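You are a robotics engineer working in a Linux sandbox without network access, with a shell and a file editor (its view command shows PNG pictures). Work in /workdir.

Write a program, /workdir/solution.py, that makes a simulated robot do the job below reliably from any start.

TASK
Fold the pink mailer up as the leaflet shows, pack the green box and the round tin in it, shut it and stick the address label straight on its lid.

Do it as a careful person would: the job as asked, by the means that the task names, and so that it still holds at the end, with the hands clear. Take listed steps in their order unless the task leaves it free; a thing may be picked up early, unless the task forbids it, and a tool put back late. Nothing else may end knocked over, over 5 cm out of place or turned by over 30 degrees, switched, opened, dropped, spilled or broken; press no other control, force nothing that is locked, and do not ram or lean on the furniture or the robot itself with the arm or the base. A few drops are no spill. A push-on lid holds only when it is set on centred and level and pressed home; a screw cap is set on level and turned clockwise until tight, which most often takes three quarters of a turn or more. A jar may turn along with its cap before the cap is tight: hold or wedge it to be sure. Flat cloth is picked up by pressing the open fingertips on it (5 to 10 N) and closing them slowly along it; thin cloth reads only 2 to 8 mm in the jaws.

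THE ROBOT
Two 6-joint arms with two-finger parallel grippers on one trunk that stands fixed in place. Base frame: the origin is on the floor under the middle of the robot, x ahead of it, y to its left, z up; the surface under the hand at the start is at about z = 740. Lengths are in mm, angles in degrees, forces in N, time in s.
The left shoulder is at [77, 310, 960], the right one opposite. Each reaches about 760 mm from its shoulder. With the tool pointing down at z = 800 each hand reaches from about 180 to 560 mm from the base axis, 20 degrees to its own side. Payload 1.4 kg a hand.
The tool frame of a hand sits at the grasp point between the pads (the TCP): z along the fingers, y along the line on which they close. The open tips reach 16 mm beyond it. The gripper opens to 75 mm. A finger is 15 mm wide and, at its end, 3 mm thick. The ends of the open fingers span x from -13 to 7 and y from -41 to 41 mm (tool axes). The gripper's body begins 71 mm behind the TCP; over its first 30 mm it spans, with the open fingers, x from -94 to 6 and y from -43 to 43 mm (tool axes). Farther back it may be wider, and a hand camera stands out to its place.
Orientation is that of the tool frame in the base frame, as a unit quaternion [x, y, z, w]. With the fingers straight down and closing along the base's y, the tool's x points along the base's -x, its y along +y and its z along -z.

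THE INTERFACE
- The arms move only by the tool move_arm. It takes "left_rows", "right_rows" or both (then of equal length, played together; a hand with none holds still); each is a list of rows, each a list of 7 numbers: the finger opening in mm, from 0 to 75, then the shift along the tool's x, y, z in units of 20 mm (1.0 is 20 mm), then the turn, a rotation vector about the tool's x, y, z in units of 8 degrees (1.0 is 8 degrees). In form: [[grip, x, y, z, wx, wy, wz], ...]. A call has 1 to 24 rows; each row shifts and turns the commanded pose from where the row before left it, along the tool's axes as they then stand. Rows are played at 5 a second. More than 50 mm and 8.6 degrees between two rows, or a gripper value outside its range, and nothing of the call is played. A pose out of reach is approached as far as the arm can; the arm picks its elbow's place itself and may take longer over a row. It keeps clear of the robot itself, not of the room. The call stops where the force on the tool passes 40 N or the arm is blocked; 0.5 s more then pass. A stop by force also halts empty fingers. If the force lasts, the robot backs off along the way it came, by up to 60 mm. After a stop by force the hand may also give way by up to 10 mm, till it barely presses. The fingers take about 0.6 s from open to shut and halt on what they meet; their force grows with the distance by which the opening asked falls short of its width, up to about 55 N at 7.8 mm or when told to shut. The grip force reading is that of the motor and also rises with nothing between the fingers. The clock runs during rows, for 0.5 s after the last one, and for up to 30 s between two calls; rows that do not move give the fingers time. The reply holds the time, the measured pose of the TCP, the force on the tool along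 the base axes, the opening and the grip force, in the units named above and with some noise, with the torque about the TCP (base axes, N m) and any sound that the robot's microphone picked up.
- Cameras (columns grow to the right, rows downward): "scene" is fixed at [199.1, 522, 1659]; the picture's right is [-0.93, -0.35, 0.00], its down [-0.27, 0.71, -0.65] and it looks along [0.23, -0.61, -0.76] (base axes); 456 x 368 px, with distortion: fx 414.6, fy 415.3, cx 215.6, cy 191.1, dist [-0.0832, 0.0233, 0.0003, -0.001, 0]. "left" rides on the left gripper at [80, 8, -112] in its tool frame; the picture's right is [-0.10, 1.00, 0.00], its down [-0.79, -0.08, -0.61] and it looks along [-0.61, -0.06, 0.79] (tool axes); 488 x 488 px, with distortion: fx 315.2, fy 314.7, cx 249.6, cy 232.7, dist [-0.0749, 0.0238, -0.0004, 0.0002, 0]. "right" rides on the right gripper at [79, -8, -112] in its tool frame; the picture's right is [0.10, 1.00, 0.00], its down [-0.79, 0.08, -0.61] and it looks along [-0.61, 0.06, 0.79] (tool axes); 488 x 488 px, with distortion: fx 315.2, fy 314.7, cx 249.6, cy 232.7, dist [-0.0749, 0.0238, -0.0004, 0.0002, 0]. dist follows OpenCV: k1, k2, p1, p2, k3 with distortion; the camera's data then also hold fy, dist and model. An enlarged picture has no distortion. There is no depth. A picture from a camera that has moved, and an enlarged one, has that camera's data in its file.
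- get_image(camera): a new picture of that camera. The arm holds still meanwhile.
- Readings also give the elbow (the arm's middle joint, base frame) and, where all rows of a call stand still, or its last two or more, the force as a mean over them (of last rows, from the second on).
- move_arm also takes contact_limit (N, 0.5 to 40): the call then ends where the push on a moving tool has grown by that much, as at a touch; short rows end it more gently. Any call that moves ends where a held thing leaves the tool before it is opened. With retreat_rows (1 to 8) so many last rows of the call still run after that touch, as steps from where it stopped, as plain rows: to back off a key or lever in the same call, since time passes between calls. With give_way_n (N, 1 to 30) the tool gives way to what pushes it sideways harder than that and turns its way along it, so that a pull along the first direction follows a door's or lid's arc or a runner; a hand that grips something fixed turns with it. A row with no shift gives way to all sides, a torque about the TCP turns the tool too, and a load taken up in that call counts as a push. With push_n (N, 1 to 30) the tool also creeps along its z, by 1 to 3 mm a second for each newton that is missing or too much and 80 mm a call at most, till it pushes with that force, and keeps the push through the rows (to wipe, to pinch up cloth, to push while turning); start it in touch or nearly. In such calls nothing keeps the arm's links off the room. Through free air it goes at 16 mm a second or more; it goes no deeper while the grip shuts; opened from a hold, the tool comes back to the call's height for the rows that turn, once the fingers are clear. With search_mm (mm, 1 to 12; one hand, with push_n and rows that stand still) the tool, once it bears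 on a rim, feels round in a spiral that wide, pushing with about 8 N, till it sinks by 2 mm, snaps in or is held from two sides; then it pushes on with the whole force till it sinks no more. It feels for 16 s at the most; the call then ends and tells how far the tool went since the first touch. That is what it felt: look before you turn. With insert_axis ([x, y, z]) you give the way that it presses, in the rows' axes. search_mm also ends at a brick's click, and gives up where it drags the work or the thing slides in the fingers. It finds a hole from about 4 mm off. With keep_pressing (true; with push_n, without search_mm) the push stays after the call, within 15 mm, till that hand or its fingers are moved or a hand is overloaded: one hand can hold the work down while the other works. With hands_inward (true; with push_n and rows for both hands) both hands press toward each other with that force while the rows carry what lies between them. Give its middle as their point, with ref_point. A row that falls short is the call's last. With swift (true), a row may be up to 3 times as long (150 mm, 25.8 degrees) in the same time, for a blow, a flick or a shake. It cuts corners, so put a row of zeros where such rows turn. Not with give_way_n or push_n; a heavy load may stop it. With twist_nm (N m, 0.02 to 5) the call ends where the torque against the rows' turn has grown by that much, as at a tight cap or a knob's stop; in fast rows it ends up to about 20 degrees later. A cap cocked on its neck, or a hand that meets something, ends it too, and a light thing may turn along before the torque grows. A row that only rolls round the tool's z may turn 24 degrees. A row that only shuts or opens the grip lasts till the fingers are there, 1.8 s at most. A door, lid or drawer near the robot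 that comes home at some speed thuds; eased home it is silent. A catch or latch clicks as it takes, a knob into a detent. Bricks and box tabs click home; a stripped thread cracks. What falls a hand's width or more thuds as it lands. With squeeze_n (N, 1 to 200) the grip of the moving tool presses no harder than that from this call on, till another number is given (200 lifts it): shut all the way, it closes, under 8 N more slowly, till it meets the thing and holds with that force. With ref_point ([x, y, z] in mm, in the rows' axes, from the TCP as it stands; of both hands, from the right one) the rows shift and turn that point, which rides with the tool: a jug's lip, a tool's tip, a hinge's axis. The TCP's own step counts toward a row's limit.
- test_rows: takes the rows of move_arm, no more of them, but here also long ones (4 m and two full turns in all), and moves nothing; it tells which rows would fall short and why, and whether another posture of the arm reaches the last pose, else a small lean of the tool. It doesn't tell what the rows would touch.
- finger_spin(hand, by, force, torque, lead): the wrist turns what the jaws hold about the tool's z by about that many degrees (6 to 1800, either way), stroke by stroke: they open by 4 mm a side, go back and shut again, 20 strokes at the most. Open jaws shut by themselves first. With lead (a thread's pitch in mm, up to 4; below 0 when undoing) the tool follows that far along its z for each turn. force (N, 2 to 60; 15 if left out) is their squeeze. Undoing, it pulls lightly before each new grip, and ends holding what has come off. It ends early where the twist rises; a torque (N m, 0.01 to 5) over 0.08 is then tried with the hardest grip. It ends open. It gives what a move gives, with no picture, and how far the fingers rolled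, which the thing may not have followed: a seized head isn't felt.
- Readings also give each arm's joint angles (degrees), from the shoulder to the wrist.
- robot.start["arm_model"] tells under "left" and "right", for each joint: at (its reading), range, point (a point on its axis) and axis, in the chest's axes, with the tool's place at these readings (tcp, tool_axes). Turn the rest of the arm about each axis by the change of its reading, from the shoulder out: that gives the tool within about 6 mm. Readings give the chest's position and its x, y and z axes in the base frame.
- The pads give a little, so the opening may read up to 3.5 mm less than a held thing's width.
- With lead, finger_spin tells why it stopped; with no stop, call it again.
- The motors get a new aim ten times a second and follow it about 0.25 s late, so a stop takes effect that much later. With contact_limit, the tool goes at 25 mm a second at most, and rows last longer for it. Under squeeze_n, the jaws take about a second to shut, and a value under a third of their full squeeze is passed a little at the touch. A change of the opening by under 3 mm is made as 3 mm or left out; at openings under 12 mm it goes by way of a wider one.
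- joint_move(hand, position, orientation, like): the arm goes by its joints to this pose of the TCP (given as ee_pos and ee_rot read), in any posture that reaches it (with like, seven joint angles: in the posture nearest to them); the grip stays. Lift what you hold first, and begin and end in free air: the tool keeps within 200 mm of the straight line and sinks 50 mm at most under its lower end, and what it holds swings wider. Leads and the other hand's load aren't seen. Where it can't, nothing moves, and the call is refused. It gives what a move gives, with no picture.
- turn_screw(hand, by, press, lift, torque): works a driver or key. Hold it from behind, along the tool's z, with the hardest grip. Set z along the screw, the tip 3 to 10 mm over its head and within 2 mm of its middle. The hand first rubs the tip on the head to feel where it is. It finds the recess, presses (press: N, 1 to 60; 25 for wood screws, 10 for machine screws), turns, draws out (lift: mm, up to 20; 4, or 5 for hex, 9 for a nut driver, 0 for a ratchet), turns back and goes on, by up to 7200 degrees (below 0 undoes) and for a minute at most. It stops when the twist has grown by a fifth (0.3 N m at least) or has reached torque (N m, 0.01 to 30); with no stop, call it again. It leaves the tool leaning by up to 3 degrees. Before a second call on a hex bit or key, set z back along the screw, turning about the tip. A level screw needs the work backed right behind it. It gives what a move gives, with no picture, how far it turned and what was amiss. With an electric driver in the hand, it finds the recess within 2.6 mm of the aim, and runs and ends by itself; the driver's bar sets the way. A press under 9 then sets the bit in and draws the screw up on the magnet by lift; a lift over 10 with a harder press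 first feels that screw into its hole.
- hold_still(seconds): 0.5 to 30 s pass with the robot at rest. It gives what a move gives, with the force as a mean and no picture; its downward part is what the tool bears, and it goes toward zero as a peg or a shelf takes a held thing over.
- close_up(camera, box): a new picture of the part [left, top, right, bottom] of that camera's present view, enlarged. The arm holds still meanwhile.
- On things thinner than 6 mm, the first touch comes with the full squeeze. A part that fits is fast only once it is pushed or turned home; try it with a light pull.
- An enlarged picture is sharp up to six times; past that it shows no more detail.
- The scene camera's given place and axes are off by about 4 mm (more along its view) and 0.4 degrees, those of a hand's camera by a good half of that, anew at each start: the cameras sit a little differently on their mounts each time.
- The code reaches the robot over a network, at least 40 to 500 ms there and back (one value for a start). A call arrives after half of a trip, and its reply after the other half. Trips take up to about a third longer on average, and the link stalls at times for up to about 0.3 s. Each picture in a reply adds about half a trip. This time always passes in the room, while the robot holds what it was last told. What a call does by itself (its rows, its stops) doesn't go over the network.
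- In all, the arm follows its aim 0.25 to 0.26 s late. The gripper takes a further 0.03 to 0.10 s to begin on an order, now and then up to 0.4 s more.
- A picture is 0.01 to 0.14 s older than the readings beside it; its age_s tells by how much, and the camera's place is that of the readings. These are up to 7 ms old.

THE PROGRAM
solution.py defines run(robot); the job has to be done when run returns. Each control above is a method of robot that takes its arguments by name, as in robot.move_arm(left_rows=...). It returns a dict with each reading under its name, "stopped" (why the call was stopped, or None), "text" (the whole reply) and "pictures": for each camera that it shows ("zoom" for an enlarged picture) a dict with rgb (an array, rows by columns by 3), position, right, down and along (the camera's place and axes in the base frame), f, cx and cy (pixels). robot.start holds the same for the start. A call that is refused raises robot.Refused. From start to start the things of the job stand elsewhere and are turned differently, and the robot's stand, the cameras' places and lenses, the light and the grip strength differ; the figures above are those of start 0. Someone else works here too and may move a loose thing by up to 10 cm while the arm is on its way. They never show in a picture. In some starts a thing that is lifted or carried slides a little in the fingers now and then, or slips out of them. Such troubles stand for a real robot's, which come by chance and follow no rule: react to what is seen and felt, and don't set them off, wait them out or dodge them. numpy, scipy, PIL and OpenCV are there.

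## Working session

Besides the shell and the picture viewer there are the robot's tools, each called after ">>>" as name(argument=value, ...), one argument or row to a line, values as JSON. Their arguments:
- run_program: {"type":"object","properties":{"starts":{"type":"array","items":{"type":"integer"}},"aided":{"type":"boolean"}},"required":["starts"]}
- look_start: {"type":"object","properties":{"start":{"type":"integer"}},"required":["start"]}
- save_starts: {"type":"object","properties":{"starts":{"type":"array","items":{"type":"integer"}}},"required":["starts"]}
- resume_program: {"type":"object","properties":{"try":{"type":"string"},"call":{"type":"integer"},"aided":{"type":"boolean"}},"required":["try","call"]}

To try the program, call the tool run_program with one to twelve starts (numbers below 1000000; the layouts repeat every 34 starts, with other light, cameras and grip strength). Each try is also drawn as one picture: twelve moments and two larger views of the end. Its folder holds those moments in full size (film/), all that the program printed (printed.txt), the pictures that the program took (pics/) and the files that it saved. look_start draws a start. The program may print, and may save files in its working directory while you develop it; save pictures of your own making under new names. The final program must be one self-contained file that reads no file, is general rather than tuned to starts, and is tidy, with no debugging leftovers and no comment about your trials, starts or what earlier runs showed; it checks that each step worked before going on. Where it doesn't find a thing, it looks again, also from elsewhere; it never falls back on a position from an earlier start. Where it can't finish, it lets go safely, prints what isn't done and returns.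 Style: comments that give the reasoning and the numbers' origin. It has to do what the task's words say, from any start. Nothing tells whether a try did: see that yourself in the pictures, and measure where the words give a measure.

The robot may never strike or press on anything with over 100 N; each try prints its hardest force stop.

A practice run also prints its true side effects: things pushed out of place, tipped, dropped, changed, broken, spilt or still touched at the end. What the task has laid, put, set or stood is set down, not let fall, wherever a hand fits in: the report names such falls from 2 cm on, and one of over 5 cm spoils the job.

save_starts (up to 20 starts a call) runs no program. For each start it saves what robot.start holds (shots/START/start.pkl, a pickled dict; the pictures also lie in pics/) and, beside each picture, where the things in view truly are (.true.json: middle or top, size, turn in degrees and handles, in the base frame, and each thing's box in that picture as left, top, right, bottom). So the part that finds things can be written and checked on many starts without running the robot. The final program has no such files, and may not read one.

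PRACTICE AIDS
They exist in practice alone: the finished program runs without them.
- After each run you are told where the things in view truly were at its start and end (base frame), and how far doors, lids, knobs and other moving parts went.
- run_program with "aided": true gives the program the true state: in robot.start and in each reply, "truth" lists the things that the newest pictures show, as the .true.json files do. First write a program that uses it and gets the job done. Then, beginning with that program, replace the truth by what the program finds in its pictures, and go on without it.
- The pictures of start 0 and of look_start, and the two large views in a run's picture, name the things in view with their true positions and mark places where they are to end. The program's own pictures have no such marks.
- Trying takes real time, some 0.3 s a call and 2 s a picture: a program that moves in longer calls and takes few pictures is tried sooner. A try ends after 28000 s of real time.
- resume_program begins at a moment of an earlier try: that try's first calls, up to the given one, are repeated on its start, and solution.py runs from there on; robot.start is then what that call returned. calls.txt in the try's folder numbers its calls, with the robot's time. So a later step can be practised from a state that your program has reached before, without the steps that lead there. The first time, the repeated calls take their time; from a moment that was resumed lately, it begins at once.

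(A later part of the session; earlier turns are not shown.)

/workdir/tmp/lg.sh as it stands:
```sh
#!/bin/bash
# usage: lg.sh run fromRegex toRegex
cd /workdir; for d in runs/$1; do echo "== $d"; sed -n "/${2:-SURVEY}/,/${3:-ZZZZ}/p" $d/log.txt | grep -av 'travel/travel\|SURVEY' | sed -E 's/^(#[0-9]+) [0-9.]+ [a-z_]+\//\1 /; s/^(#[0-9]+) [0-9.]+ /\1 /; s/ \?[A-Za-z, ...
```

```bash
cd /workdir; for s in 306 312 315 339; do W=190 tmp/lg.sh "106*$s" ck5 ck6 | head -42; done
```

```text
== runs/106_start306
#201 ===== ck5 @199 rolling wall
 PLAN [387.5 -67.5 3.7] -> [387.5 -67.5 3.7] cost 0 () 0.0s
#203 let_go L8 at [-60.8 100.7 112.1] d [0.8 0.6 0.3] r [-0.2 -0.1 0 ] F [1.2 -1.6 -3.8] w 35.5 
#206 LOOK l sup 0.77 err [3 -2 1] {Rfe: 7, Ro: -7, Ri: -7, Rw: 11} moved [-3 2 0] true [384.8 -65.4 3.5] tilt 0 tuck=-1 Lfe=91 Lbe=97 Rfe=90 Rbe=87 Ro=42 Rt=23 Rw=28 | 0.2s
#208 hold_lid L4 at [109.2 61.9 109 ] d [-1.1 -0.1 -2.2] r [0.1 0.3 -0.3] F [-6.7 2.2 -1.3] w 60.1 
#209 hold_lid L3 at [74.7 62.8 117.9] d [-0.2 0.8 -1.7] r [0.3 0.4 0.1] F [1.1 0.6 0.4] w 2.2 g 55 
#210 roll_side L3 at [74.1 64.1 115.8] d [-0.7 2.1 -3.7] r [0.9 0.4 0.2] F [1.3 -0.3 7.3] w 2.2 g 55 
#213 LOOK r sup 0.90 err [1 -1 0] {} moved [1 0 1] true [388.8 -67.4 5.5] tilt 0 F=83 B=80 tuck=1 Lfe=91 Lbe=97 Rw=28 | 0.9s
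#215 roll_side R15 at [-24.1 -66.8 66.3] d [-4.1 3.9 2.1] r [1.4 0.6 0 ] F [2.4 -5.4 -0.5] w 49.7 
#216 roll_side L3 at [52.8 66.3 117.2] d [3 4.3 -4.1] r [0.9 -0.7 -0.2] F [2.2 1.6 6.6] w 2.2 g 55 
#217 roll_side R9 at [-9.4 -80.6 28.8] d [10.6 -6.6 14.8] r [-0.8 -2.9 -3.5] F [-5.5 -3.2 11.4] w 31.5 
#218 roll_side R5 at [-23.4 -69.6 92.8] d [-3.4 -0.3 -9.7] r [-1 0.9 1.3] F [1.6 -0.6 -2.4] w 44.8 
#219 let_go L9 at [49.3 117.7 192.7] d [1.5 -0.8 -0.2] r [-0.3 -0.3 0.3] F [1.9 -1.6 -1.2] w 36.2 
#222 LOOK r sup 0.90 err [1 0 0] {} moved [-7 2 2] true [382.8 -66.4 7.5] tilt 0 F=83 B=82 lid=1 tuck=1 Lfe=91 Lbe=97 Ri=34 | 1.6s
 PLAN [383.7 -66.5 7.9] -> [383.7 -66.5 7.9] cost 0 () 0.0s
#225 hold_front L4 at [-58.7 44.9 38.5] d [0.5 -0.1 1.4] r [0.3 0 0 ] F [-1.3 2.9 1.8] w 30.2 
#226 hold_front L5 at [-56.2 46.5 35.5] d [-1 1.5 -1.9] r [0.5 -0.2 -0.2] F [-2.3 1.9 4.4] w 2.5 g 55 
#227 let_go L8 at [-57.5 98.2 110.6] d [-0.2 -0.3 -1.2] r [-0.2 -0.2 0 ] F [0.1 -1.7 -2 ] w 35.5 
#230 LOOK l sup 0.93 err [1 -1 1] {Ro: -8, Rt: 6} moved [0 0 0] true [383.8 -66.4 7.5] tilt 0 lid=1 tuck=1 Lfe=91 Lbe=97 Rfe=88 Rbe=87 Ro=49 Rt=45 Ri=34 Rw=20 | 0.6s
#232 hold_lid L4 at [81.6 60.7 122.5] d [0.3 -1.3 2.7] r [0.1 0 0 ] F [-5.4 3.4 -0.1] w 59.8 
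#233 hold_lid L3 at [74.9 61 120.7] d [0 -1 1.2] r [-0.3 -0.3 0.1] F [0.4 -1.8 2.3] w 2.2 g 55 
#234 roll_side L3 at [74.3 61.8 119 ] d [-0.6 -0.2 -0.6] r [0.3 -0.2 0.1] F [7 -3.2 9 ] w 2.2 g 55 
#237 LOOK r sup 0.88 err [1 -1 0] {} moved [-2 1 0] true [382.8 -66.4 8.5] tilt 0 F=84 B=80 lid=1 tuck=1 Lfe=91 Lbe=97 Rw=21 | 1.0s
#239 roll_side R15 at [-29.1 -69.1 62.8] d [-9.1 1.7 -1.4] r [1.2 1.8 -0.4] F [-0.8 -4.1 0.7] w 47.5 
#240 roll_side L3 at [51.1 64.3 120.6] d [1.3 2.3 -0.8] r [0.3 -0.4 0.1] F [5.6 -2.9 6.4] w 2.2 g 55 
 ! stopped in row 9 (right hand): the held thing left the tool; the commanded pose is now the measured one
#241 roll_side R9 at [-16.4 -85.5 23.1] d [3.6 -11.5 9.1] r [-1.1 -1.3 -3.7] F [-0.2 0.6 -0.5] w 31.9 stopped in row 9 (right hand): the held thing left the tool; the commanded pose is now t
#242 roll_side L3 at [58.6 69.2 119.5] d [8.7 7.2 -1.9] r [1 -0.5 2.9] F [4.6 -3.2 8.4] w 2.2 g 55 
#242 roll_side R1 at [-17.1 -82.1 20 ] d [2.9 -8.1 6 ] r [-0.6 -1.2 -2.9] F [-5.9 -4.2 6.7] w 31.7 
#243 roll_side R4 at [-14.4 -85.6 20.7] d [2.6 -0.6 4.7] r [-0.1 -1.7 -1.9] F [-6.7 -0.7 4.2] w 31.5 g 50 
#244 seat_tabs R2 at [-17.3 -86.2 23.6] d [-0.3 -1.2 -4.4] r [0.2 -0.3 -1.4] F [0.8 1.4 -3.7] w 31.5 
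#245 seat_tabs R4 at [-17.3 -86.2 23.6] d [-0.3 -1.2 -4.4] r [0.2 -0.3 -1.4] F [-0.3 0.7 -2.3] w 31.5 
#246 seat_tabs R7 at [-20.3 -86.4 20 ] d [-3.3 -1.4 -1 ] r [-0.1 0.1 -1.3] F [-2.4 0.2 14.2] w 31.3 
#247 seat_tabs R5 at [-24.1 -88.4 16.4] d [-7.1 -3.4 -4.6] r [-0.4 0.4 -1.6] F [-4.8 0.5 22.2] w 31.3 
#248 seat_tabs R8 at [-18 -86.2 20.8] d [-1 -1.2 4.8] r [0 -0.5 -1.7] F [-6.3 -1 8.5] w 31.1 
#249 seat_tabs R3 at [-17.6 -86.2 24.1] d [-0.6 -1.2 -3.9] r [0.3 -0.4 -1.5] F [1.7 0.6 -4 ] w 31.1 
#250 seat_tabs R4 at [-18 -86.2 23.5] d [-1 -1.2 -4.5] r [0.3 -0.3 -1.5] F [-0.3 0.3 -4 ] w 31.1 
#251 seat_tabs R7 at [-20.6 -87.4 19.5] d [-3.6 -2.4 -1.5] r [-0.1 -0.1 -1.6] F [-3.6 0.5 15.7] w 31.0 
#252 seat_tabs R5 at [-23.7 -87.9 16.8] d [-6.7 -2.9 -4.2] r [-0.4 0.2 -1.6] F [-2.5 2 21.7] w 31.0 
#253 seat_tabs R8 at [-18.4 -86.6 20.2] d [-1.4 -1.6 4.2] r [0.2 -0.7 -1.7] F [-5.7 0.2 9.5] w 30.8 
#254 seat_tabs R3 at [-18.3 -85.9 23.4] d [-1.3 -0.9 -4.6] r [0.4 -0.4 -1.6] F [0 1.3 -3.1] w 30.6 
== runs/106_start312
#234 ===== ck5 @232 rolling wall
 PLAN [372.2 -26 2.8] -> [372.2 -26 2.8] cost 1 () 0.0s
#236 let_go L8 at [-58.1 94.2 110 ] d [0.6 -0.2 -1.8] r [-0.1 -0.1 -0.2] F [1.4 -1.9 -2.6] w 35.5 
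#239 LOOK l sup 0.83 err [1 -1 0] {} moved [1 -1 0] true [372.8 -26.6 2.6] tilt 0 Lfe=89 Lbe=99 Lw=11 Rfe=89 Rbe=98 Ro=42 Rt=23 | 0.2s
#241 hold_lid L4 at [109.8 60.4 113.3] d [0.3 -1.6 1.7] r [-0.2 -0.4 -0.2] F [-5.1 2.1 0.7] w 60.1 
#242 hold_lid L3 at [73.5 62.2 120 ] d [-1.3 0.2 0.4] r [-0.3 0.3 -0.1] F [5 -0.5 -0.8] w 2.1 g 56 
#243 roll_side L3 at [70.9 63.9 116.5] d [-3.9 1.9 -3 ] r [0.5 1 0.2] F [-1.9 3.3 6.6] w 2.1 g 57 
#246 LOOK r sup 0.84 err [2 -1 1] {Lt: 6} moved [-4 0 0] true [369.8 -27.6 2.6] tilt 0 F=81 B=78 lid=2 tuck=1 Lfe=89 Lbe=99 Lw=5 | 0.9s
#248 roll_side R15 at [-20.2 -65.8 69.6] d [-0.2 5 5.4] r [1.8 0 1.1] F [-0.7 -3.6 0 ] w 47.5 
#249 roll_side L3 at [53.7 66.4 119.4] d [3.9 4.4 -1.9] r [0.5 -0.8 0.2] F [3.7 1.5 7.1] w 2.1 g 56 
#250 roll_side R9 at [-17.8 -73.4 15.6] d [2.2 0.6 1.6] r [0.2 -0.1 0.1] F [1.7 1.7 0.6] w 31.2 
#251 roll_side R4 at [-17.2 -83.9 15.6] d [-0.2 1.1 -0.4] r [-0.2 -0.1 0.1] F [-3.1 -0.7 2.2] w 8.5 g 46 
#252 seat_tabs R2 at [-15 -78.7 28.1] d [2 6.3 0.1] r [1.2 -0.3 0.4] F [1.7 1.6 -1.1] w 22.6 
#253 seat_tabs R4 at [-15.1 -84.8 28 ] d [1.9 0.2 0 ] r [-0.1 -0.4 0 ] F [1.6 1.2 0.5] w 8.5 
#254 seat_tabs R7 at [-17.9 -85.2 24.4] d [-0.9 -0.2 3.4] r [-0.2 0.1 0.3] F [-1.1 2.2 17.6] w 8.5 
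#255 seat_tabs R5 at [-22 -87.6 21.6] d [-5 -2.6 0.6] r [-0.7 0.9 0.3] F [-1.9 0 23.4] w 8.5 
#256 seat_tabs R8 at [-29.6 -87.7 7.4] d [-12.6 -2.7 -8.6] r [-0.4 2.8 0 ] F [-0.5 0 -0.9] w 12.9 
#257 seat_tabs R3 at [-17.6 -80.5 29.1] d [-0.6 4.5 1.1] r [1 0.1 0.1] F [-3.1 -1.8 -0.8] w 22.1 
#258 seat_tabs R4 at [-18.4 -86.9 28.4] d [-1.4 -1.9 0.4] r [-0.3 0.5 0.2] F [-1 0.7 0.4] w 8.8 
#259 seat_tabs R7 at [-20.4 -86.8 23.4] d [-3.4 -1.8 2.4] r [-0.4 0.6 0.5] F [-1.7 -0.9 15.1] w 8.8 
#260 seat_tabs R5 at [-24.4 -89.3 14.5] d [-7.4 -4.3 -6.5] r [-1 1.5 0.5] F [1.7 2.4 17.4] w 9.0 
#261 seat_tabs R8 at [-28.8 -88.4 8.8] d [-11.8 -3.4 -7.2] r [-0.6 2.3 -0.1] F [-4.5 -0.6 0.1] w 13.8 
#262 seat_tabs R3 at [-16.5 -83.1 29.1] d [0.5 1.9 1.1] r [0.4 0.2 -0.2] F [-0.2 0.3 -0.8] w 21.8 
#263 seat_tabs R4 at [-16.3 -87 29 ] d [0.7 -2 1 ] r [-0.2 0 -0.1] F [3 2 0.9] w 9.0 
#264 seat_tabs R7 at [-19.8 -87.2 15.8] d [-2.8 -2.2 -5.2] r [-0.6 0.2 0.3] F [0.5 1.2 11.7] w 9.4 
#265 seat_tabs R5 at [-29.7 -88.9 2.1] d [-12.7 -3.9 -18.9] r [-0.9 2.4 0.3] F [3.4 2.5 9.6] w 9.2 
#266 seat_tabs R8 at [-25.2 -88.1 6.3] d [-8.2 -3.1 -9.7] r [-0.5 1.5 -0.2] F [0.9 1.1 -2 ] w 13.3 
#267 roll_side R5 at [-21.9 -85.3 89.6] d [1.1 -0.3 -0.4] r [0.2 -0.1 -0.2] F [0.1 -0.5 -2.1] w 25.7 
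#268 let_go L9 at [49.5 119.3 193.2] d [1.6 0.7 0.4] r [0.3 -0.3 0.5] F [-5.7 -0.1 -2.6] w 36.1 
#271 LOOK r sup 0.84 err [1 0 0] {Lt: 7, Li: -7, Ri: 21} moved [-5 -1 1] true [366.8 -29.5 4.6] tilt 0 F=81 B=82 lid=1 tuck=-1 Lfe=89 Lbe=99 Lw=9 Ri=69 | 1.1s
 PLAN [367.8 -29.2 4.9] -> [367.8 -29.2 4.9] cost 4 () 0.0s
#274 hold_front L4 at [-61.7 45.9 35.5] d [-0.6 0.9 -1.2] r [0.4 0 0.1] F [-1.6 2.1 2.8] w 30.2 
#275 hold_front L5 at [-55.7 46.1 35.9] d [-0.5 1.1 -1.5] r [0.4 0.1 -0.1] F [-0.5 -0.4 6.5] w 2.5 g 56 
#276 let_go L8 at [-58.6 99.5 111.1] d [-1.3 1 -0.7] r [0.3 0 0.1] F [0.1 -1.1 -2.2] w 35.5 
#279 LOOK l sup 0.94 err [0 0 0] {Rfe: -60, Rt: -6, Ri: 7} moved [1 1 1] true [368.8 -28.6 5.6] tilt 0 lid=1 tuck=-1 Lfe=89 Lbe=99 Lw=9 Rfe=88 Rbe=89 Ro=50 Rt=37 Ri=69 | 0.5s
#281 hold_lid L4 at [81.9 60 120.6] d [0.4 -2 0.8] r [-0.2 0.1 -0.3] F [-5.9 2.2 0.4] w 59.9 
#282 hold_lid L3 at [75.4 60.9 120.7] d [0.6 -1.1 1.1] r [0 -0.4 -0.1] F [-0.9 0.4 0.2] w 2.1 g 56 
#283 roll_side L3 at [72.6 61.5 118.2] d [-2.2 -0.5 -1.4] r [0.9 0.1 -0.2] F [-3 1.6 6.1] w 2.1 g 56 
#286 LOOK r sup 0.85 err [1 -1 0] {} moved [-1 0 0] true [367.8 -28.5 5.6] tilt 0 F=81 B=79 lid=1 tuck=-1 Lfe=89 Lbe=99 Lw=5 | 0.8s
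#288 roll_side R15 at [-25.7 -68.2 64 ] d [-5.7 2.6 -0.2] r [0.3 1.4 0.3] F [-0.3 -3.6 -0.8] w 47.7 
#289 roll_side L3 at [52.6 63.4 120.4] d [2.8 1.4 -0.9] r [0.6 -0.6 0.2] F [2.7 -0.4 8.2] w 2.1 g 56 
== runs/106_start315
#225 ===== ck5 @223 rolling wall
 PLAN [407.2 182.1 19.2] -> [412 195.5 19 ] cost 3 () 1.0s
#227 shift L2 at [-53.4 42.5 43.4] d [1.9 -2.5 4 ] r [-0.9 -0.3 -0.4] F [-0.4 1.6 -0.1] w 2.4 g 56 
#228 shift L3 at [-52.5 40 42.9] d [2.7 -5 3.5] r [-1.2 -0.6 -0.5] F [-1.7 -0.8 3.4] w 2.4 g 56 
#229 carry L2 at [-52.7 41.3 42 ] d [2.6 -3.7 4.6] r [-0.8 -0.6 -0.4] F [-1.8 -0.2 12 ] w 2.4 g 56 
#230 let_go L8 at [-57.3 102.3 110.4] d [0 3.8 -1.4] r [0.9 -0.3 0 ] F [-0.4 -1.4 -1.7] w 36.5 
#233 LOOK l sup 0.86 err [-1 0 0] {Rt: 22, Ri: -24} moved [8 -17 -1] true [419.5 178.7 17.9] tilt 0 tuck=1 Lfe=81 Lbe=96 Rfe=91 Rbe=86 Ro=42 Ri=22 Rw=20 | 0.2s
#235 hold_lid L4 at [106.8 60.5 111 ] d [-1 -1.5 -1.3] r [0.1 0.2 -0.1] F [-5.1 0.1 -0.3] w 59.8 
#236 hold_lid L3 at [73.8 62.6 119.9] d [-1.1 0.6 0.3] r [-0.2 0.5 0.3] F [-7 -0.9 0.2] w 2.2 g 56 
#237 roll_side L3 at [72.6 62.8 117.6] d [-2.3 0.8 -1.9] r [0.3 0.6 -0.2] F [-0.5 0.1 7.2] w 2.2 g 56 
#240 LOOK r sup 0.94 err [1 -1 0] {} moved [-3 -1 0] true [415.5 177.7 17.9] tilt 0 F=83 B=79 lid=1 tuck=1 Lfe=81 Lbe=96 Rfe=91 Rw=20 | 0.2s
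#242 roll_side R15 at [-23.7 -64.6 68.7] d [-3.7 6.2 4.5] r [1.6 0.3 1 ] F [-0.3 -3.4 1.3] w 47.3 
#243 roll_side L3 at [55.2 65.6 119.8] d [5.4 3.6 -1.6] r [0.4 -0.9 0 ] F [8 2.3 4.6] w 2.2 g 56 
#244 roll_side R9 at [-15.9 -69.7 23.5] d [4.1 4.3 9.5] r [0.5 -1.4 0.1] F [6.5 4.9 1.3] w 31.9 
#245 roll_side R4 at [-15.8 -81.7 21.5] d [1.2 3.3 5.5] r [0.1 -0.9 0.2] F [5.5 3.8 -2 ] w 8.4 g 46 
#246 seat_tabs R2 at [-15.3 -78.3 28.7] d [1.7 6.7 0.7] r [1.1 -0.5 0.5] F [0.1 0.7 -0.8] w 22.4 
#247 seat_tabs R4 at [-15.8 -82.6 29.2] d [1.2 2.4 1.2] r [0.5 -0.5 0.1] F [-0.5 -1.6 -0.4] w 9.9 
 ! stopped in row 7 (right hand): the held thing left the tool; the commanded pose is now the measured one
#248 seat_tabs R7 at [-15.1 -83.5 28.9] d [1.9 1.5 7.9] r [-0.1 -0.7 0.3] F [1.9 2 -0.8] w 8.1 stopped in row 7 (right hand): the held thing left the tool; the commanded pose is now the meas
#249 seat_tabs L3 at [54.3 64.4 120 ] d [4.5 2.4 -1.3] r [0.7 -0.4 0.4] F [0.2 0.6 5.7] w 2.2 g 56 
#249 seat_tabs R6 at [-18.5 -84.5 25 ] d [-1.5 0.5 4 ] r [0.4 0 0.4] F [4.3 2.7 16.5] w 8.1 
#250 seat_tabs R5 at [-23.4 -85.5 20.9] d [-6.4 -0.5 -0.1] r [-0.2 1 0.7] F [-3.6 -1.6 23.6] w 8.1 
 ! stopped in row 2 (right hand): the force on the tool passed its limit at 40 N 
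#251 seat_tabs R8 at [-24.4 -84.8 5.3] d [-7.4 0.2 -10.7] r [0.2 1.6 0.8] F [1.3 1.6 0.4] w 18.3 stopped in row 2 (right hand): the force on the tool passed its limit at 40 N 
 PRINT rolling wall: stopped in row 2 (right hand): the force on the tool passed its limit at 40 N 
#252 let_go L7 at [53.8 120.1 196.9] d [0.8 1.4 3 ] r [1.2 -0.1 0.2] F [-6 -1.5 -2.2] w 36.1 
#253 let_go R7 at [-58.6 -92.7 87.7] d [-7.7 -7.2 -8.1] r [-1.4 2.5 0.1] F [6.8 4 -2.9] w 36.1 
#259 LOOK l sup 0.18 err [-41 41 19] {F: 24, B: -20, Rbe: -66, Rt: 16, Ri: -73, Rw: 23} moved [-70 -114 19] true [346.4 62.7 36.9] tilt 70 F=80 B=75 Lfe=82 Rfe=87 Rbe=86 Ro=52 Rt=32 Ri=70 Rw
#262 LOOK l sup 0.27 err [1 -16 4] {F: 21, Lfe: -76, Lbe: -26, Lo: 13, Lt: -10, Li: -10, Rfe: -45, Rbe: -97, Ro: -13, Rt: -10, Ri: -66} moved [-70 -114 19] true [346.4 62.7 36.9] tilt 70 F=8
#265 LOOK l sup 0.15 err [-2 55 -2] {F: -48, B: -54, Lfe: -103, Rbe: -73, Ro: 7, Rt: -37, Ri: -71, Rw: -35} moved [-70 -114 19] true [346.4 62.7 36.9] tilt 70 F=80 B=75 Lfe=82 Rfe=87 Rbe=86 
===== FAILED the mailer cannot be made out
 PRINT FAILED the mailer cannot be made out
== runs/106_start339
#223 ===== ck5 @221 rolling wall
 PLAN [356.1 106.3 3.6] -> [356.1 106.3 3.6] cost 8 () 0.0s
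#225 let_go L8 at [-55.8 97.2 110.4] d [2.6 -0.3 -1.3] r [-0.1 -0.6 0 ] F [-0.3 -1.3 -2.9] w 36.3 
#228 LOOK l sup 0.78 err [4 0 2] {Lw: -5, Rfe: 6, Rt: 17, Ri: -21, Rw: 9} moved [-1 0 -1] true [355.3 106.3 2.8] tilt 0 Lfe=92 Lbe=95 Rfe=89 Rbe=88 Ro=43 Ri=20 Rw=44 | 0.2s
#230 hold_lid L4 at [104.3 60.8 113.1] d [-3.2 -1.2 0.8] r [-0.1 0.2 -0.2] F [1 0.3 1.3] w 59.4 
#231 hold_lid L3 at [70.9 60.3 118.8] d [-4 -1.7 -0.8] r [-0.3 0.7 0 ] F [2.3 -0.3 0.1] w 2.3 g 55 
#232 roll_side L3 at [70.3 62.1 116.6] d [-4.6 0.1 -2.9] r [0.3 1.1 -0.2] F [2.3 0.5 6.2] w 2.3 g 55 
#235 LOOK r sup 0.88 err [1 0 0] {} moved [-5 -3 0] true [354.3 103.3 4.8] tilt 0 F=84 B=78 lid=1 tuck=1 Lfe=92 Lbe=95 Rw=44 | 0.2s
#237 roll_side R15 at [-27.9 -86.5 57 ] d [-7.9 -15.7 -7.2] r [-2.2 3.3 0 ] F [-3.8 -12.3 4 ] w 46.2 
#238 roll_side R12 at [-25.1 -182.5 120.5] d [0.9 -0.4 3.3] r [0.2 0 -0.2] F [0.4 -1 -4.2] w 10.2 
#239 let_go L9 at [88.4 121 190.8] d [-1.8 0.4 0.5] r [0.3 0.2 0 ] F [-4.8 -2 -1 ] w 36.3 
#242 LOOK r sup 0.88 err [1 -1 0] {} moved [-1 6 0] true [354.3 109.3 4.8] tilt 0 F=84 B=76 lid=1 tuck=1 Lfe=92 Lbe=95 Rw=52 | 0.5s
 PLAN [355.3 108.5 4.8] -> [354 104.5 3 ] cost 0 () 0.9s
#245 hold_front L4 at [-61.4 48.5 36.4] d [-1.8 3.5 -0.6] r [0 0.4 -0.3] F [-0.8 2.2 2.9] w 30.4 
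#246 hold_front L5 at [-56.7 47.6 35.5] d [-1.4 2.6 -1.8] r [0.5 0.6 0.3] F [-3.7 -1.1 4.7] w 2.3 g 55 
#247 shift L2 at [-52.8 44.8 39.9] d [2.4 -0.2 0.5] r [0 -0.5 0.1] F [0.5 0 -1.9] w 2.3 g 55 
#248 shift L3 at [-53.3 45.7 38.5] d [2 0.7 -0.9] r [0.3 0 0.4] F [-0.5 0.6 1.2] w 2.3 g 55 
#249 carry L2 at [-54.8 47.3 35.6] d [0.5 2.3 -1.8] r [0.7 0 0.2] F [1.4 0.5 7.9] w 2.3 g 55 
#250 let_go L8 at [-55.3 100.1 110.9] d [2 1.5 -0.9] r [0.2 -0.5 0 ] F [0.5 -1.8 -3.8] w 36.3 
#253 LOOK l sup 0.77 err [1 0 0] {Rt: 9, Ri: -8} moved [3 1 0] true [357.3 105.3 2.8] tilt 0 tuck=1 Lfe=92 Lbe=95 Rfe=90 Rbe=88 Ro=48 Ri=8 Rw=52 | 0.5s
#255 hold_lid L4 at [91.2 62.6 118 ] d [-0.6 0.6 0.3] r [0 0.2 0 ] F [0.1 0.2 1.3] w 59.4 
#256 hold_lid L3 at [75.8 61.8 120.1] d [1 -0.2 0.6] r [0.2 0 -0.1] F [-1.3 -1.3 -0.5] w 2.0 g 55 
#257 roll_side L3 at [73.8 63.2 117.3] d [-1 1.2 -2.3] r [0.7 0.5 -0.2] F [-0.6 1.1 7.8] w 2.0 g 55 
#260 LOOK r sup 0.88 err [1 0 1] {} moved [0 0 0] true [358.3 105.3 2.8] tilt 0 F=84 B=79 lid=1 tuck=1 Lfe=92 Lbe=95 Rw=52 | 0.2s
#262 roll_side R15 at [-29.1 -88.8 56.2] d [-9.1 -18 -7.9] r [-2.5 3.1 -0.5] F [-4.7 -13.4 4.8] w 49.5 
#263 roll_side R12 at [-27.9 -182.3 117.5] d [-1.9 -0.2 0.4] r [0 0.2 0.2] F [-3.8 -2.6 -0.5] w 10.6 
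#264 let_go L9 at [84.9 117.1 189.1] d [0.4 -0.9 -1.2] r [0.2 0.2 -0.3] F [-6 -2 -2.2] w 36.0 
#267 LOOK r sup 0.88 err [1 -1 0] {Li: 5} moved [-5 4 0] true [354.3 109.3 3.8] tilt 0 F=84 B=76 lid=1 tuck=1 Lfe=92 Lbe=95 Rw=54 | 0.5s
 PLAN [355.1 108.1 4.1] -> [354 104.5 3 ] cost 0 () 1.1s
#270 hold_front L4 at [-63 47.4 34.4] d [-3.2 2.4 -2.5] r [0.4 0.6 0.1] F [0.8 -2 -1.6] w 30.0 
#271 hold_front L5 at [-55.7 46.3 35.6] d [-0.5 1.3 -1.7] r [0.5 0 0.1] F [-1.4 -0.3 2.3] w 2.3 g 55 
#272 shift L2 at [-48.7 44.4 40.7] d [6.6 -0.6 1.3] r [-0.2 -1.4 -0.1] F [2 -1.4 -1.4] w 2.3 g 55 
#273 shift L3 at [-51 46.1 39 ] d [4.2 1.1 -0.4] r [0.1 -0.9 -0.1] F [-0.8 -0.4 0.9] w 2.3 g 54 
#274 carry L2 at [-55.2 48.2 35.3] d [0 3.2 -2 ] r [0.7 0 0.2] F [-0.6 1 2.8] w 2.3 g 55 
#275 let_go L8 at [-56.3 97.2 112.4] d [1 -1.3 0.6] r [0.2 -0.4 -0.2] F [2.9 -2.3 -2.8] w 36.3 
#278 LOOK l sup 0.75 err [4 0 2] {lid: -6, Lw: -6, Rt: 11, Ri: -13} moved [3 2 0] true [357.3 106.3 2.8] tilt 0 lid=1 tuck=1 Lfe=92 Lbe=95 Rfe=90 Rbe=88 Ro=50 Ri=8 Rw=54 | 0.3s
#280 hold_lid L4 at [86 62.6 116.8] d [-0.8 0.6 -1.9] r [0.1 0 -0.1] F [-1 1.5 2.1] w 59.1 
#281 hold_lid L3 at [75.6 62.3 119.1] d [0.8 0.3 -0.4] r [-0.1 -0.1 0 ] F [-0.9 -0.5 0.2] w 2.3 g 55 
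#282 roll_side L3 at [73.1 62.8 116.3] d [-1.8 0.8 -3.3] r [0.5 0.6 -0.2] F [-0.4 -0.3 6.4] w 2.3 g 55 
#285 LOOK r sup 0.88 err [0 0 1] {} moved [0 -3 0] true [361.3 103.3 4.8] tilt 0 F=84 B=79 lid=1 tuck=2 Lfe=92 Lbe=95 Rw=54 | 0.2s
#287 roll_side R15 at [-31.5 -86.8 56.2] d [-11.5 -16 -8 ] r [-2 3.2 -0.3] F [-3 -12.2 2 ] w 46.2 
```

```bash
cd /workdir; for s in 306 312 315 339 308 316 321 325 310 333 311 336; do echo "== $s"; sed -n '/ck0 /,/ck6 /p' runs/106_start$s/log.txt | grep -a 'LOOK\|=====' | sed -E 's/.*(===== ck[0-9]+).*/\1/; s/.*tilt [0-9]+ //; s/\?.*//' | awk '{ if ($1=="=====") printf("\n%s ",$2); else { s=""; for(i=1;i<=NF;i++) if ($i ~ /^(Rw|Lw|Rt|Ri|Rbe|B)=/) s=s" "$i; printf("[%s]",s)} }' | cut -c1-260; echo; done
```

```text
== 306

ck0 [][ B=71 Rw=5][ B=81 Rw=8]
ck1 [ B=68 Rw=8]
ck2 [ B=69 Rbe=-1 Rw=8][ B=68 Rbe=-1 Rw=8][ B=68 Rbe=-1 Rw=8]
ck3 [ B=68 Lw=-1][ B=63 Lw=-1 Rbe=87][ B=63 Lw=-1 Rbe=87]
ck4 [ B=63 Lw=-1 Rbe=87][ B=65 Lw=-1 Rbe=87]
ck5 [ Lw=-1 Rbe=87 Rt=23 Ri=1 Rw=28][ B=80 Lw=-1 Rw=28][ B=82 Lw=-1 Ri=34][ Lw=-1 Rbe=87 Rt=45 Ri=34 Rw=20][ B=80 Lw=-1 Rw=21][ B=80 Ri=52][ Rbe=87 Rt=47 Ri=52 Rw=28][ B=79 Rw=28][ B=82 Ri=52]
FAILED 

== 312

ck0 [][ B=65 Lw=3 Rbe=3][ B=79 Lw=9 Rbe=-1]
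ck1 [ B=61 Rbe=-1]
ck2 [ B=62 Rbe=-1][ B=64 Rbe=-1][ B=64 Rbe=-1][ B=64 Rbe=-1][ B=65 Rbe=-1][ B=65 Rbe=-1]
ck3 [ B=66 Lw=11][ B=73 Lw=11 Rbe=73][ B=65 Lw=11 Rbe=98][ B=65 Lw=11 Rbe=98]
ck4 [ B=65 Lw=11 Rbe=98][ B=66 Lw=11 Rbe=98]
ck5 [ Lw=11 Rbe=98 Rt=23 Ri=1 Rw=-1][ B=78 Lw=5 Rw=-1][ B=82 Lw=9 Ri=69][ Lw=9 Rbe=89 Rt=37 Ri=69 Rw=-1][ B=79 Lw=5 Rw=-1][ B=82 Lw=9 Ri=70][ Lw=9 Rbe=90 Rt=37 Ri=70 Rw=-1][ B=79 Lw=5 Rw=-1][ B=82 Lw=9 Ri=71]
FAILED 

== 315

ck0 [][][ B=56 Rw=3][ B=76 Rw=7]
ck1 [ B=64 Rbe=-2 Rw=7]
ck2 [ B=65 Rbe=-2 Rw=7][ B=67 Rbe=-2 Rw=7][ B=68 Rbe=-1 Rw=7]
ck3 [ Lw=-2 Rbe=-1 Rw=7][ B=69][ B=66 Rbe=86][ B=66 Rbe=86]
ck4 [ B=67 Rbe=86][ B=68 Rbe=86]
ck5 [ Rbe=86 Rt=1 Ri=22 Rw=20][ B=79 Rw=20][ B=75 Rbe=86 Rt=32 Ri=70 Rw=15][ Rbe=86 Rt=32 Ri=70][ B=75 Rbe=86 Rt=32 Ri=70 Rw=15]
FAILED 

== 339

ck0 [][][][ B=65 Rw=3][ B=75 Rw=6]
ck1 [ B=64 Rbe=-2 Rw=6]
ck2 [ B=65 Rbe=-2 Rw=6][ B=67 Rbe=-1 Rw=6][ B=67 Rbe=-1 Rw=6]
ck3 [ B=68][ B=62 Rbe=88][ B=62 Rbe=88]
ck4 [ B=64 Rbe=88][ B=65 Rbe=88]
ck5 [ Rbe=88 Rt=1 Ri=20 Rw=44][ B=78 Rw=44][ B=76 Lw=1 Rw=52][ Lw=1 Rbe=88 Rt=-1 Ri=8 Rw=52][ B=79 Lw=1 Rw=52][ B=76 Lw=1 Rw=54][ Lw=1 Rbe=88 Rt=-1 Ri=8 Rw=54][ B=79 Lw=1 Rw=54][ B=76 Lw=1 Rw=55]
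FAILED 

== 308

ck0 [][][][ B=57 Lw=4 Rbe=1][ B=76 Lw=10]
ck1 [ B=67 Rbe=-2 Rt=1 Ri=1]
ck2 [ B=67 Rbe=-2 Rt=1 Ri=1][ B=64 Rbe=-2 Rt=1 Ri=1][ B=65 Rbe=-1 Rt=1 Ri=1]
ck3 [ B=66 Lw=12][ B=68 Lw=12 Rbe=97][ B=68 Lw=12 Rbe=97]
ck4 [ B=68 Lw=12 Rbe=97][ B=68 Lw=12 Rbe=97]
ck5 [ Lw=12 Rbe=97 Rt=22 Ri=1 Rw=-1][ B=79 Lw=5 Rw=-1][ B=88 Lw=10 Rt=80 Rw=-1]
ck6 

== 316

ck0 [][ B=56 Lw=2 Rbe=1][ Lw=6 Rbe=-1]
ck1 [ B=64 Lw=6]
ck2 [ B=66 Lw=6 Rbe=-1][ B=68 Rbe=-1][ B=68 Rbe=-1]
ck3 [ B=68 Lw=9][ B=69 Lw=9 Rbe=96][ B=69 Lw=9 Rbe=96]
ck4 [ Lw=9 Rbe=96 Rw=-2][ B=69 Lw=9 Rbe=96][ B=69 Lw=9 Rbe=96]
ck5 [ Lw=9 Rbe=96 Rt=24 Rw=-1][ B=79 Lw=4 Rw=-1][ B=89 Lw=6 Rt=82 Rw=-1]
ck6 

== 321

ck0 [][ B=56 Lw=4 Rbe=6][ B=76 Lw=10 Rw=-1]
ck1 [ B=68 Lw=10 Rw=-1]
ck2 [ B=68 Rbe=-1 Rt=1 Ri=1 Rw=-1][ B=62 Rbe=-1 Rt=1 Ri=1 Rw=-1][ B=62 Rbe=-1 Rt=1 Ri=1 Rw=-1][ B=62 Rbe=-1 Rt=1 Ri=1 Rw=-1][ B=62 Rbe=-1 Rt=1 Ri=1 Rw=-1][ B=62 Rbe=-1 Rt=1 Ri=1 Rw=-1]
ck3 [ Lw=17 Rbe=-1 Rt=1 Ri=1 Rw=-1][ B=65 Lw=17][ B=67 Lw=17 Rbe=82][ B=67 Lw=17 Rbe=82]
ck4 [ B=68 Lw=17 Rbe=82][ B=68 Lw=17 Rbe=82]
ck5 [ Lw=17 Rbe=82 Rt=25][ B=79 Lw=5][ Lw=13 Rt=84]
ck6 

== 325

ck0 [][][ B=57 Lw=3 Rbe=3][ B=76 Lw=6 Rbe=-1]
ck1 [ B=65 Lw=6]
ck2 [ Lw=6][][ Lw=6 Rbe=-1][ Lw=6][ B=70 Lw=6 Rw=1][ B=70 Rbe=-1 Rw=1][ B=64 Rbe=-1 Rw=1][ B=64 Rbe=-1 Rw=1]
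ck3 [ B=65 Lw=6 Rw=1][ B=78 Lw=6 Rbe=47 Rw=-1][ B=66 Lw=6 Rbe=98][ B=66 Lw=6 Rbe=98]
ck4 [ B=66 Lw=6 Rbe=98][ B=67 Lw=6 Rbe=98]
ck5 [ Lw=6 Rbe=98 Rt=23 Ri=1 Rw=-1][ B=79 Lw=4 Rw=-1][ B=88 Lw=6 Rt=81 Rw=-1]
ck6 

== 310

ck0 [][ B=64 Lw=5 Rbe=4][ B=77 Lw=8 Rbe=-1]
ck1 [ B=64 Lw=8 Rbe=-2]
ck2 [ B=66 Rbe=-2][ B=62 Rbe=-2][ B=62 Rbe=-1]
ck3 [ B=64 Lw=27][ B=70 Lw=27 Rbe=88][ B=70 Lw=27 Rbe=88]
ck4 [ B=70 Lw=27 Rbe=88][ B=70 Lw=27 Rbe=88]
ck5 [ Lw=27 Rbe=88 Rt=22 Ri=1][ B=80 Lw=5][ B=88 Lw=15 Rt=80]
ck6 

== 333

ck0 [][][ B=56 Lw=5 Rbe=7][ Lw=8 Rbe=-1]
ck1 [ B=72 Lw=8]
ck2 [ B=72 Lw=8 Rbe=-1][ B=63 Rbe=-1][ B=63 Rbe=-1]
ck3 [ B=65 Lw=60][ B=65 Lw=60 Rbe=82][ B=65 Lw=60 Rbe=82]
ck4 [ B=66 Lw=60 Rbe=82][ B=66 Lw=60 Rbe=82]
ck5 [ Lw=60 Rbe=82 Rt=7 Ri=15 Rw=1][ Lw=61 Rbe=82 Rt=7 Ri=14 Rw=1][ Lw=60 Rbe=82 Rt=7 Ri=14 Rw=1][ Lw=61 Rbe=82 Rt=7 Ri=14 Rw=1][ Lw=60 Rt=7 Ri=14 Rw=1][ Lw=60 Rbe=82 Rt=7 Ri=14 Rw=1]
FAILED 

== 311

ck0 [][ Lw=11 Rbe=3 Rt=1 Ri=1][ Rbe=3 Rt=1 Ri=1][ B=56 Lw=3 Rbe=3][ Lw=8 Rbe=-1]
ck1 [ B=66 Rbe=-2]
ck2 [ B=67 Rbe=-2][ B=67 Rbe=-2][ B=67 Rbe=-1]
ck3 [ B=68 Lw=7][ B=67 Lw=8 Rbe=97]
ck4 [ B=68 Lw=8 Rbe=97][ Lw=8 Rt=60 Ri=1 Rw=-1][ Lw=8 Rbe=97 Rt=60 Ri=1 Rw=-1][ B=71 Lw=8 Rbe=97][ Lw=8 Rt=65 Ri=1 Rw=-1]
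FAILED 

== 336

ck0 [][][][][][ Lw=11 Rbe=1 Rt=1 Ri=1][ Lw=11 Rbe=1 Rt=1 Ri=1][ Lw=8 Rbe=1 Rt=1 Ri=1][ Lw=8 Rbe=1 Rt=1 Ri=1][ B=56 Lw=3 Rbe=1][ B=80 Lw=7 Rbe=-1]
ck1 [ B=68 Lw=8]
ck2 [ B=69 Rbe=-1][ B=67 Rbe=-1][ B=67 Rbe=-1]
ck3 [ B=68 Lw=11][ B=70 Lw=11 Rbe=79][ B=70 Lw=11 Rbe=79]
ck4 [ B=71 Lw=11 Rbe=79][ B=71 Lw=11 Rbe=79]
ck5 [ Lw=11 Rbe=79 Rt=23 Ri=1][ B=79 Lw=5][ B=88 Lw=9 Rt=81]
ck6 
```

```bash
cd /workdir; cat src/b_shape.py; sed -n 1,164p src/e_hands.py
```

```text
def hand_spheres(opening):
    """The gripper as spheres (x, y, z, radius) in tool axes, from its given size and its outline."""
    out = []
    for z, back, thick in ((12, -7, 3), (4, -14, 4), (-6, -23, 5.5), (-18, -33, 8), (-30, -44, 12),
                           (-43, -58, 17), (-57, -90, 23)):
        r = max(thick / 2, 2.5)
        for x in np.linspace(6 - r, back + r, int((6 - back) / max(1.6 * r, 9)) + 1):
            out += [(x, s * (opening + thick) / 2, z, r) for s in (-1, 1)]
    out += [(x, y, -77, 11) for x in np.linspace(-84, -4, 5) for y in np.linspace(-33, 33, 4)]
    out += [(-44, 0, z, 30) for z in (-105, -130, -155, -180)] + [(-84, 0, -97, 15)]
    out += [(x, 0, -122, 7) for x in (0, 15, 30, 45, 60)] + [(88, 0, -120, 17)]
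    return np.array(out, float)


SHUT, SPREADING = hand_spheres(0), hand_spheres(1) - hand_spheres(0)
# The larger spheres by which the robot keeps the gripper off its own body, fitted to what test_rows refuses.
GUARD = np.array([(94, 0, -125, 14), (-40, 0, -142, 38)] + [(x, s * y, z, r) for s in (-1, 1) for x, y, z, r in (
    (-83, 42, -61, 28), (-7, 34, -53, 37), (-2, 35, -1, 19))], float)


def carried(spheres, p, R):
    """Spheres in tool axes, in the base frame."""
    centres = spheres[..., :3] @ inverse(R) + p[..., None, :]
    return np.concatenate([centres, np.broadcast_to(spheres[..., 3:], centres.shape[:-1] + (1,))], -1)


def hand_at(p, R, opening):
    return carried(SHUT + np.multiply.outer(opening, SPREADING), p, R)


def links_at(p, R, P, A):
    """Spheres of the wrist's motors, the forearm, the elbow and the upper arm, from what Arm.chain gives."""
    elbow, knuckle, axis = P[..., 2, :], P[..., 3, :], A[..., 3, :]
    wrist = p + R @ vec(-44, 0, -167)
    out, ridge = unit(P[..., 4, :] - wrist), unit(cross(knuckle - elbow, axis))
    spheres = [(wrist + out * d, 34) for d in (50, 68)] + [(knuckle + axis * d, 34) for d in (-12, 12)]
    spheres += [((wrist + out * 55) * (1 - f) + (knuckle + out * 25) * f, 26) for f in (0.5, 0.9)]
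    spheres += [((elbow + ridge * 45) * (1 - f) + knuckle * f, 36) for f in np.linspace(0.1, 0.85, 6)]
    spheres += [(elbow * (1 - f) + P[..., 1, :] * f, 48) for f in np.linspace(-0.15, 1, 6)]
    return np.stack([np.concatenate([c, np.full(c.shape[:-1] + (1,), r)], -1) for c, r in spheres], -2)


def arm_at(chain, opening):
    return np.concatenate([hand_at(chain[0], chain[1], opening), links_at(*chain)], -2)


def sphere_gap(a, b):
    squares = (a[..., :3] ** 2).sum(-1)[..., None] + (b[..., :3] ** 2).sum(-1)[..., None, :] - 2 * a[..., :3] @ inverse(b[..., :3])
    return (np.sqrt(squares.clip(0)) - a[..., :, None, 3] - b[..., None, :, 3]).min((-1, -2))


def corner_gap(beyond, spheres):
    """Least gap of spheres whose middles lie so far beyond each face of a square-edged body."""
    return (norm(np.maximum(beyond, 0)) + np.minimum(beyond.max(-1), 0) - spheres[..., 3]).min(-1)


def body_gap(chain):
    """An arm's gap to where the robot refuses to go: the stand's plate (x < 155, z from 800 to 857),
    the post on its axis, and the arm's own shoulder."""
    spheres = np.concatenate([carried(GUARD, *chain[:2]), links_at(*chain)], -2)
    free = spheres[..., :-2, :]
    return np.min([corner_gap(np.abs(free[..., [0, 2]] - [0, 828.5]) - [155, 28.5], free),
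                   (norm(spheres[..., :2]) - spheres[..., 3]).min(-1),
                   sphere_gap(spheres[..., :-14, :], spheres[..., -3:, :])], 0)


class Block:
    """A level box: its middle, the bearing of its first side, and its size."""

    def __init__(self, centre, yaw, size):
        self.centre, self.yaw, self.size = np.array(centre, float), yaw, np.array(size, float)

    def at(self, *offset):
        return self.centre + rz(self.yaw) @ offset

    def gap(self, spheres):
        return corner_gap(np.abs((spheres[..., :3] - self.centre) @ rz(self.yaw)) - self.size / 2, spheres)


# ---------------------------------------------------------------------------- moving

class At:
    """A point of a hand's way: the middle between the fingertips, the tool's axes, the opening, and
    the force (N) and torque (N mm) that the fingertips are to exert there."""

    def __init__(self, tip, R, grip, push=(0, 0, 0), twist=(0, 0, 0)):
        self.tip, self.R, self.grip = np.array(tip, float), R, grip
        self.push, self.twist = np.array(push, float), np.array(twist, float)

    def but(self, **changes):
        return At(**vars(self) | changes)

    def off(self, *shift, out=0.0, grip=None):
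        """Without force, shifted, and drawn back along the fingers by `out`."""
        return At(self.tip + (shift or 0) - out * self.R[:, 2], self.R, self.grip if grip is None else grip)

    def into(self, side, origin, yaw):
        """A point of a left hand's way in a thing's own axes, as this hand's in the base frame."""
        mirror = np.diag([1, SIGN[side], 1])
        M = rz(yaw) @ mirror
        return At(origin + M @ self.tip, M @ self.R @ mirror, self.grip, M @ self.push, SIGN[side] * M @ self.twist)

    def towards(self, goal, share):
        a, b = vars(self), vars(goal)
        return At(R=self.R @ turn(share * turn_of(self.R.T @ goal.R)), **{k: a[k] + share * (b[k] - a[k]) for k in a if k != "R"})


def stack(way, name):
    return np.array([getattr(at, name) for at in way], float)


class Track:
    """One row for each way point, with the joint angles to command there."""

    def __init__(self, arm, way, rests=None):
        if rests is None:
            rests = arm.nearest(arm.solve(stack(way, "tip"), stack(way, "R")), stack(way, "tip"))
        self.way, self.aims = way, arm.allowed(rests + arm.lead(rests, stack(way, "push"), stack(way, "twist")))


class Hands:
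    """Moves both hands and takes their pictures, in true (calibrated) coordinates."""

    FRICTION = vec(0.12, 0.38, 0.35, 0.25, 0.2, 0.17)  # degrees by which each joint trails when it moves

    def __init__(self, robot):
        self.robot, self.reply, self.heard, self.short = robot, robot.start, "", 0
        self.arm = {side: Arm(robot.start, side) for side in SIDES}
        self.goal = {side: At(*self.pose(side), self.width(side)) for side in SIDES}
        # The last command is the wished joint angles, plus friction's lag on the side `slack` (-1 to 1)
        # to which each joint last moved, plus a trim for what the joints are found to be off besides.
        self.aim, self.wish, self.slack, self.trim = ({side: np.zeros(6) for side in SIDES} for _ in range(4))
        self.adrift = set()
        for side in SIDES:
            self.anchor(side)

    def joints(self, side):
        return np.array(self.reply[side + "_joint angles"])[Arm.USED]

    def pose(self, side, q=None):
        p, R = self.arm[side].real(self.joints(side) if q is None else q)[:2]
        return p + TIP * R[:, 2], R

    def width(self, side):
        return float(self.reply[side + "_width"])

    def spheres(self, side):
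        return arm_at(self.arm[side].real(self.joints(side)), self.width(side))

    def halted(self, side):
        """After a stop the command is the pose that was measured then, a few millimetres from this one."""
        self.aim[side] = self.wish[side] = self.joints(side)
        self.goal[side] = At(*self.pose(side), self.goal[side].grip)
        self.adrift.add(side)

    def anchor(self, side):
        """Rows are steps from the last command. In free air, a joint move makes that known exactly."""
        self.halted(side)
        p, R = self.arm[side].chain(self.aim[side])[:2]
        with suppress(self.robot.Refused):
            self.reply = self.robot.joint_move(hand=side, position=p.tolist(), like=np.insert(self.aim[side], 2, 0).tolist(),
                                               orientation=Rotation.from_matrix(R).as_quat().tolist())
            self.adrift.remove(side)

    def commands(self, side, wishes):
        slacks = []
        for step in np.diff(np.vstack([self.wish[side], wishes]), axis=0):
            self.slack[side] = (self.slack[side] + step / 0.15).clip(-1, 1)
            slacks.append(self.slack[side])
        return self.arm[side].allowed(wishes + self.trim[side] + self.FRICTION * slacks)

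    def retrim(self, side):
        """For a hand that has come to rest in free air: the next move makes up for what it is off."""
        miss = self.wish[side] - self.joints(side)
        self.trim[side] = (self.trim[side] + 0.5 * miss * (np.abs(self.slack[side]) == 1)).clip(-1.5, 1.5)
        self.wish[side] = self.joints(side)

    def track(self, side, way, speed):
        """Straight lines through the way points. A newton moves the command by up to 7 mm, so a
        change of force is spread over several rows too."""
        rows, here = [], self.goal[side]
        for goal in way:
            n = int(np.ceil(max(norm(goal.tip - here.tip) / (0.2 * speed), norm(turn_of(here.R.T @ goal.R)) / 7,
                                norm(goal.push - here.push) / 2.5, 1) - 1e-3))
            rows += [here.towards(goal, (k + 1) / n) for k in range(n)]
            here = goal
        return Track(self.arm[side], rows)

    def play(self, tracks, **options):
        """Plays tracks for one hand or both together. Gives the number of rows that are left when
        the robot stops early, and why it did. A row that falls a little short ends only its call."""
        first, length = 0, max(len(track.way) for track in tracks.values())
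        while first < length:
            rows, aims, numbers = {}, {}, np.arange(first, min(first + 24, length))
            for side, track in tracks.items():
                k = numbers.clip(0, len(track.way) - 1)
                aims[side] = np.vstack([self.aim[side], self.commands(side, track.aims[k])])
                p, R = self.arm[side].chain(aims[side])[:2]
                back = inverse(R[:-1])
                rows[side + "_rows"] = np.c_[stack(track.way, "grip")[k].clip(0, 75), apply(back, np.diff(p, axis=0)) / 20,
                                             turn_of(back @ R[1:]) / 8]
            steps = np.vstack(list(rows.values()))
            if norm(steps[:, 1:4]).max() > 2.45 or norm(steps[:, 4:]).max() > 1.06:
                options = options | {"swift": True}
            try:
                self.reply = self.robot.move_arm(**{name: r.tolist() for name, r in rows.items()}, **options)
            except self.robot.Refused as why:
                return length - first, str(why)
            text = self.reply["text"]
            self.heard += "".join(re.findall(r"heard:.*", text))
            stop, short = re.search(r"stopped in row (\d+).*", text), re.search(r"out of reach.*?row (\d+).*short by ([\d.]+).*", text)
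            played = min(int((stop or short)[1]), len(numbers)) if stop or short else len(numbers)
            first += played
            for side, track in tracks.items():
                k, (before, last) = min(first, len(track.way)) - 1, aims[side][played - 1:played + 1]
                self.aim[side], self.wish[side], self.goal[side] = last, track.aims[k], track.way[k]
                if f"{side} hand out of reach" in text and short:  # the command stays where the arm could get to
                    step = 20 * norm(rows[side + "_rows"][played - 1, 1:4])
                    self.aim[side] = last + (before - last) * min(float(short[2]) / max(step, 1), 1)
                    self.adrift.add(side)
            if stop or self.reply["stopped"] and not short:
                for side in SIDES:
                    self.halted(side)
                return length - first + 1, stop[0] if stop else self.reply["stopped"]
            before, self.short = self.short, float(short[2]) if short else 0
            if self.short > max(before + 3, 25):
                return length - first, short[0]
        return 0, None

    def wait(self, seconds):
        self.reply = self.robot.hold_still(seconds=seconds)

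    def view(self, camera):
        """A new picture; a hand's camera gets its calibrated place."""
        view = View(self.robot.get_image(camera=camera)["pictures"][camera], np.vstack([self.spheres(side) for side in SIDES]))
        if camera in SIDES:
            view.side, view.joints = camera, self.joints(camera)
            p, R = self.arm[camera].chain(view.joints)[:2]
            view.mount = R.T @ (view.eye - p), R.T @ view.R
            view.eye, view.R = self.arm[camera].camera(view.joints, view.mount)
        return view
```

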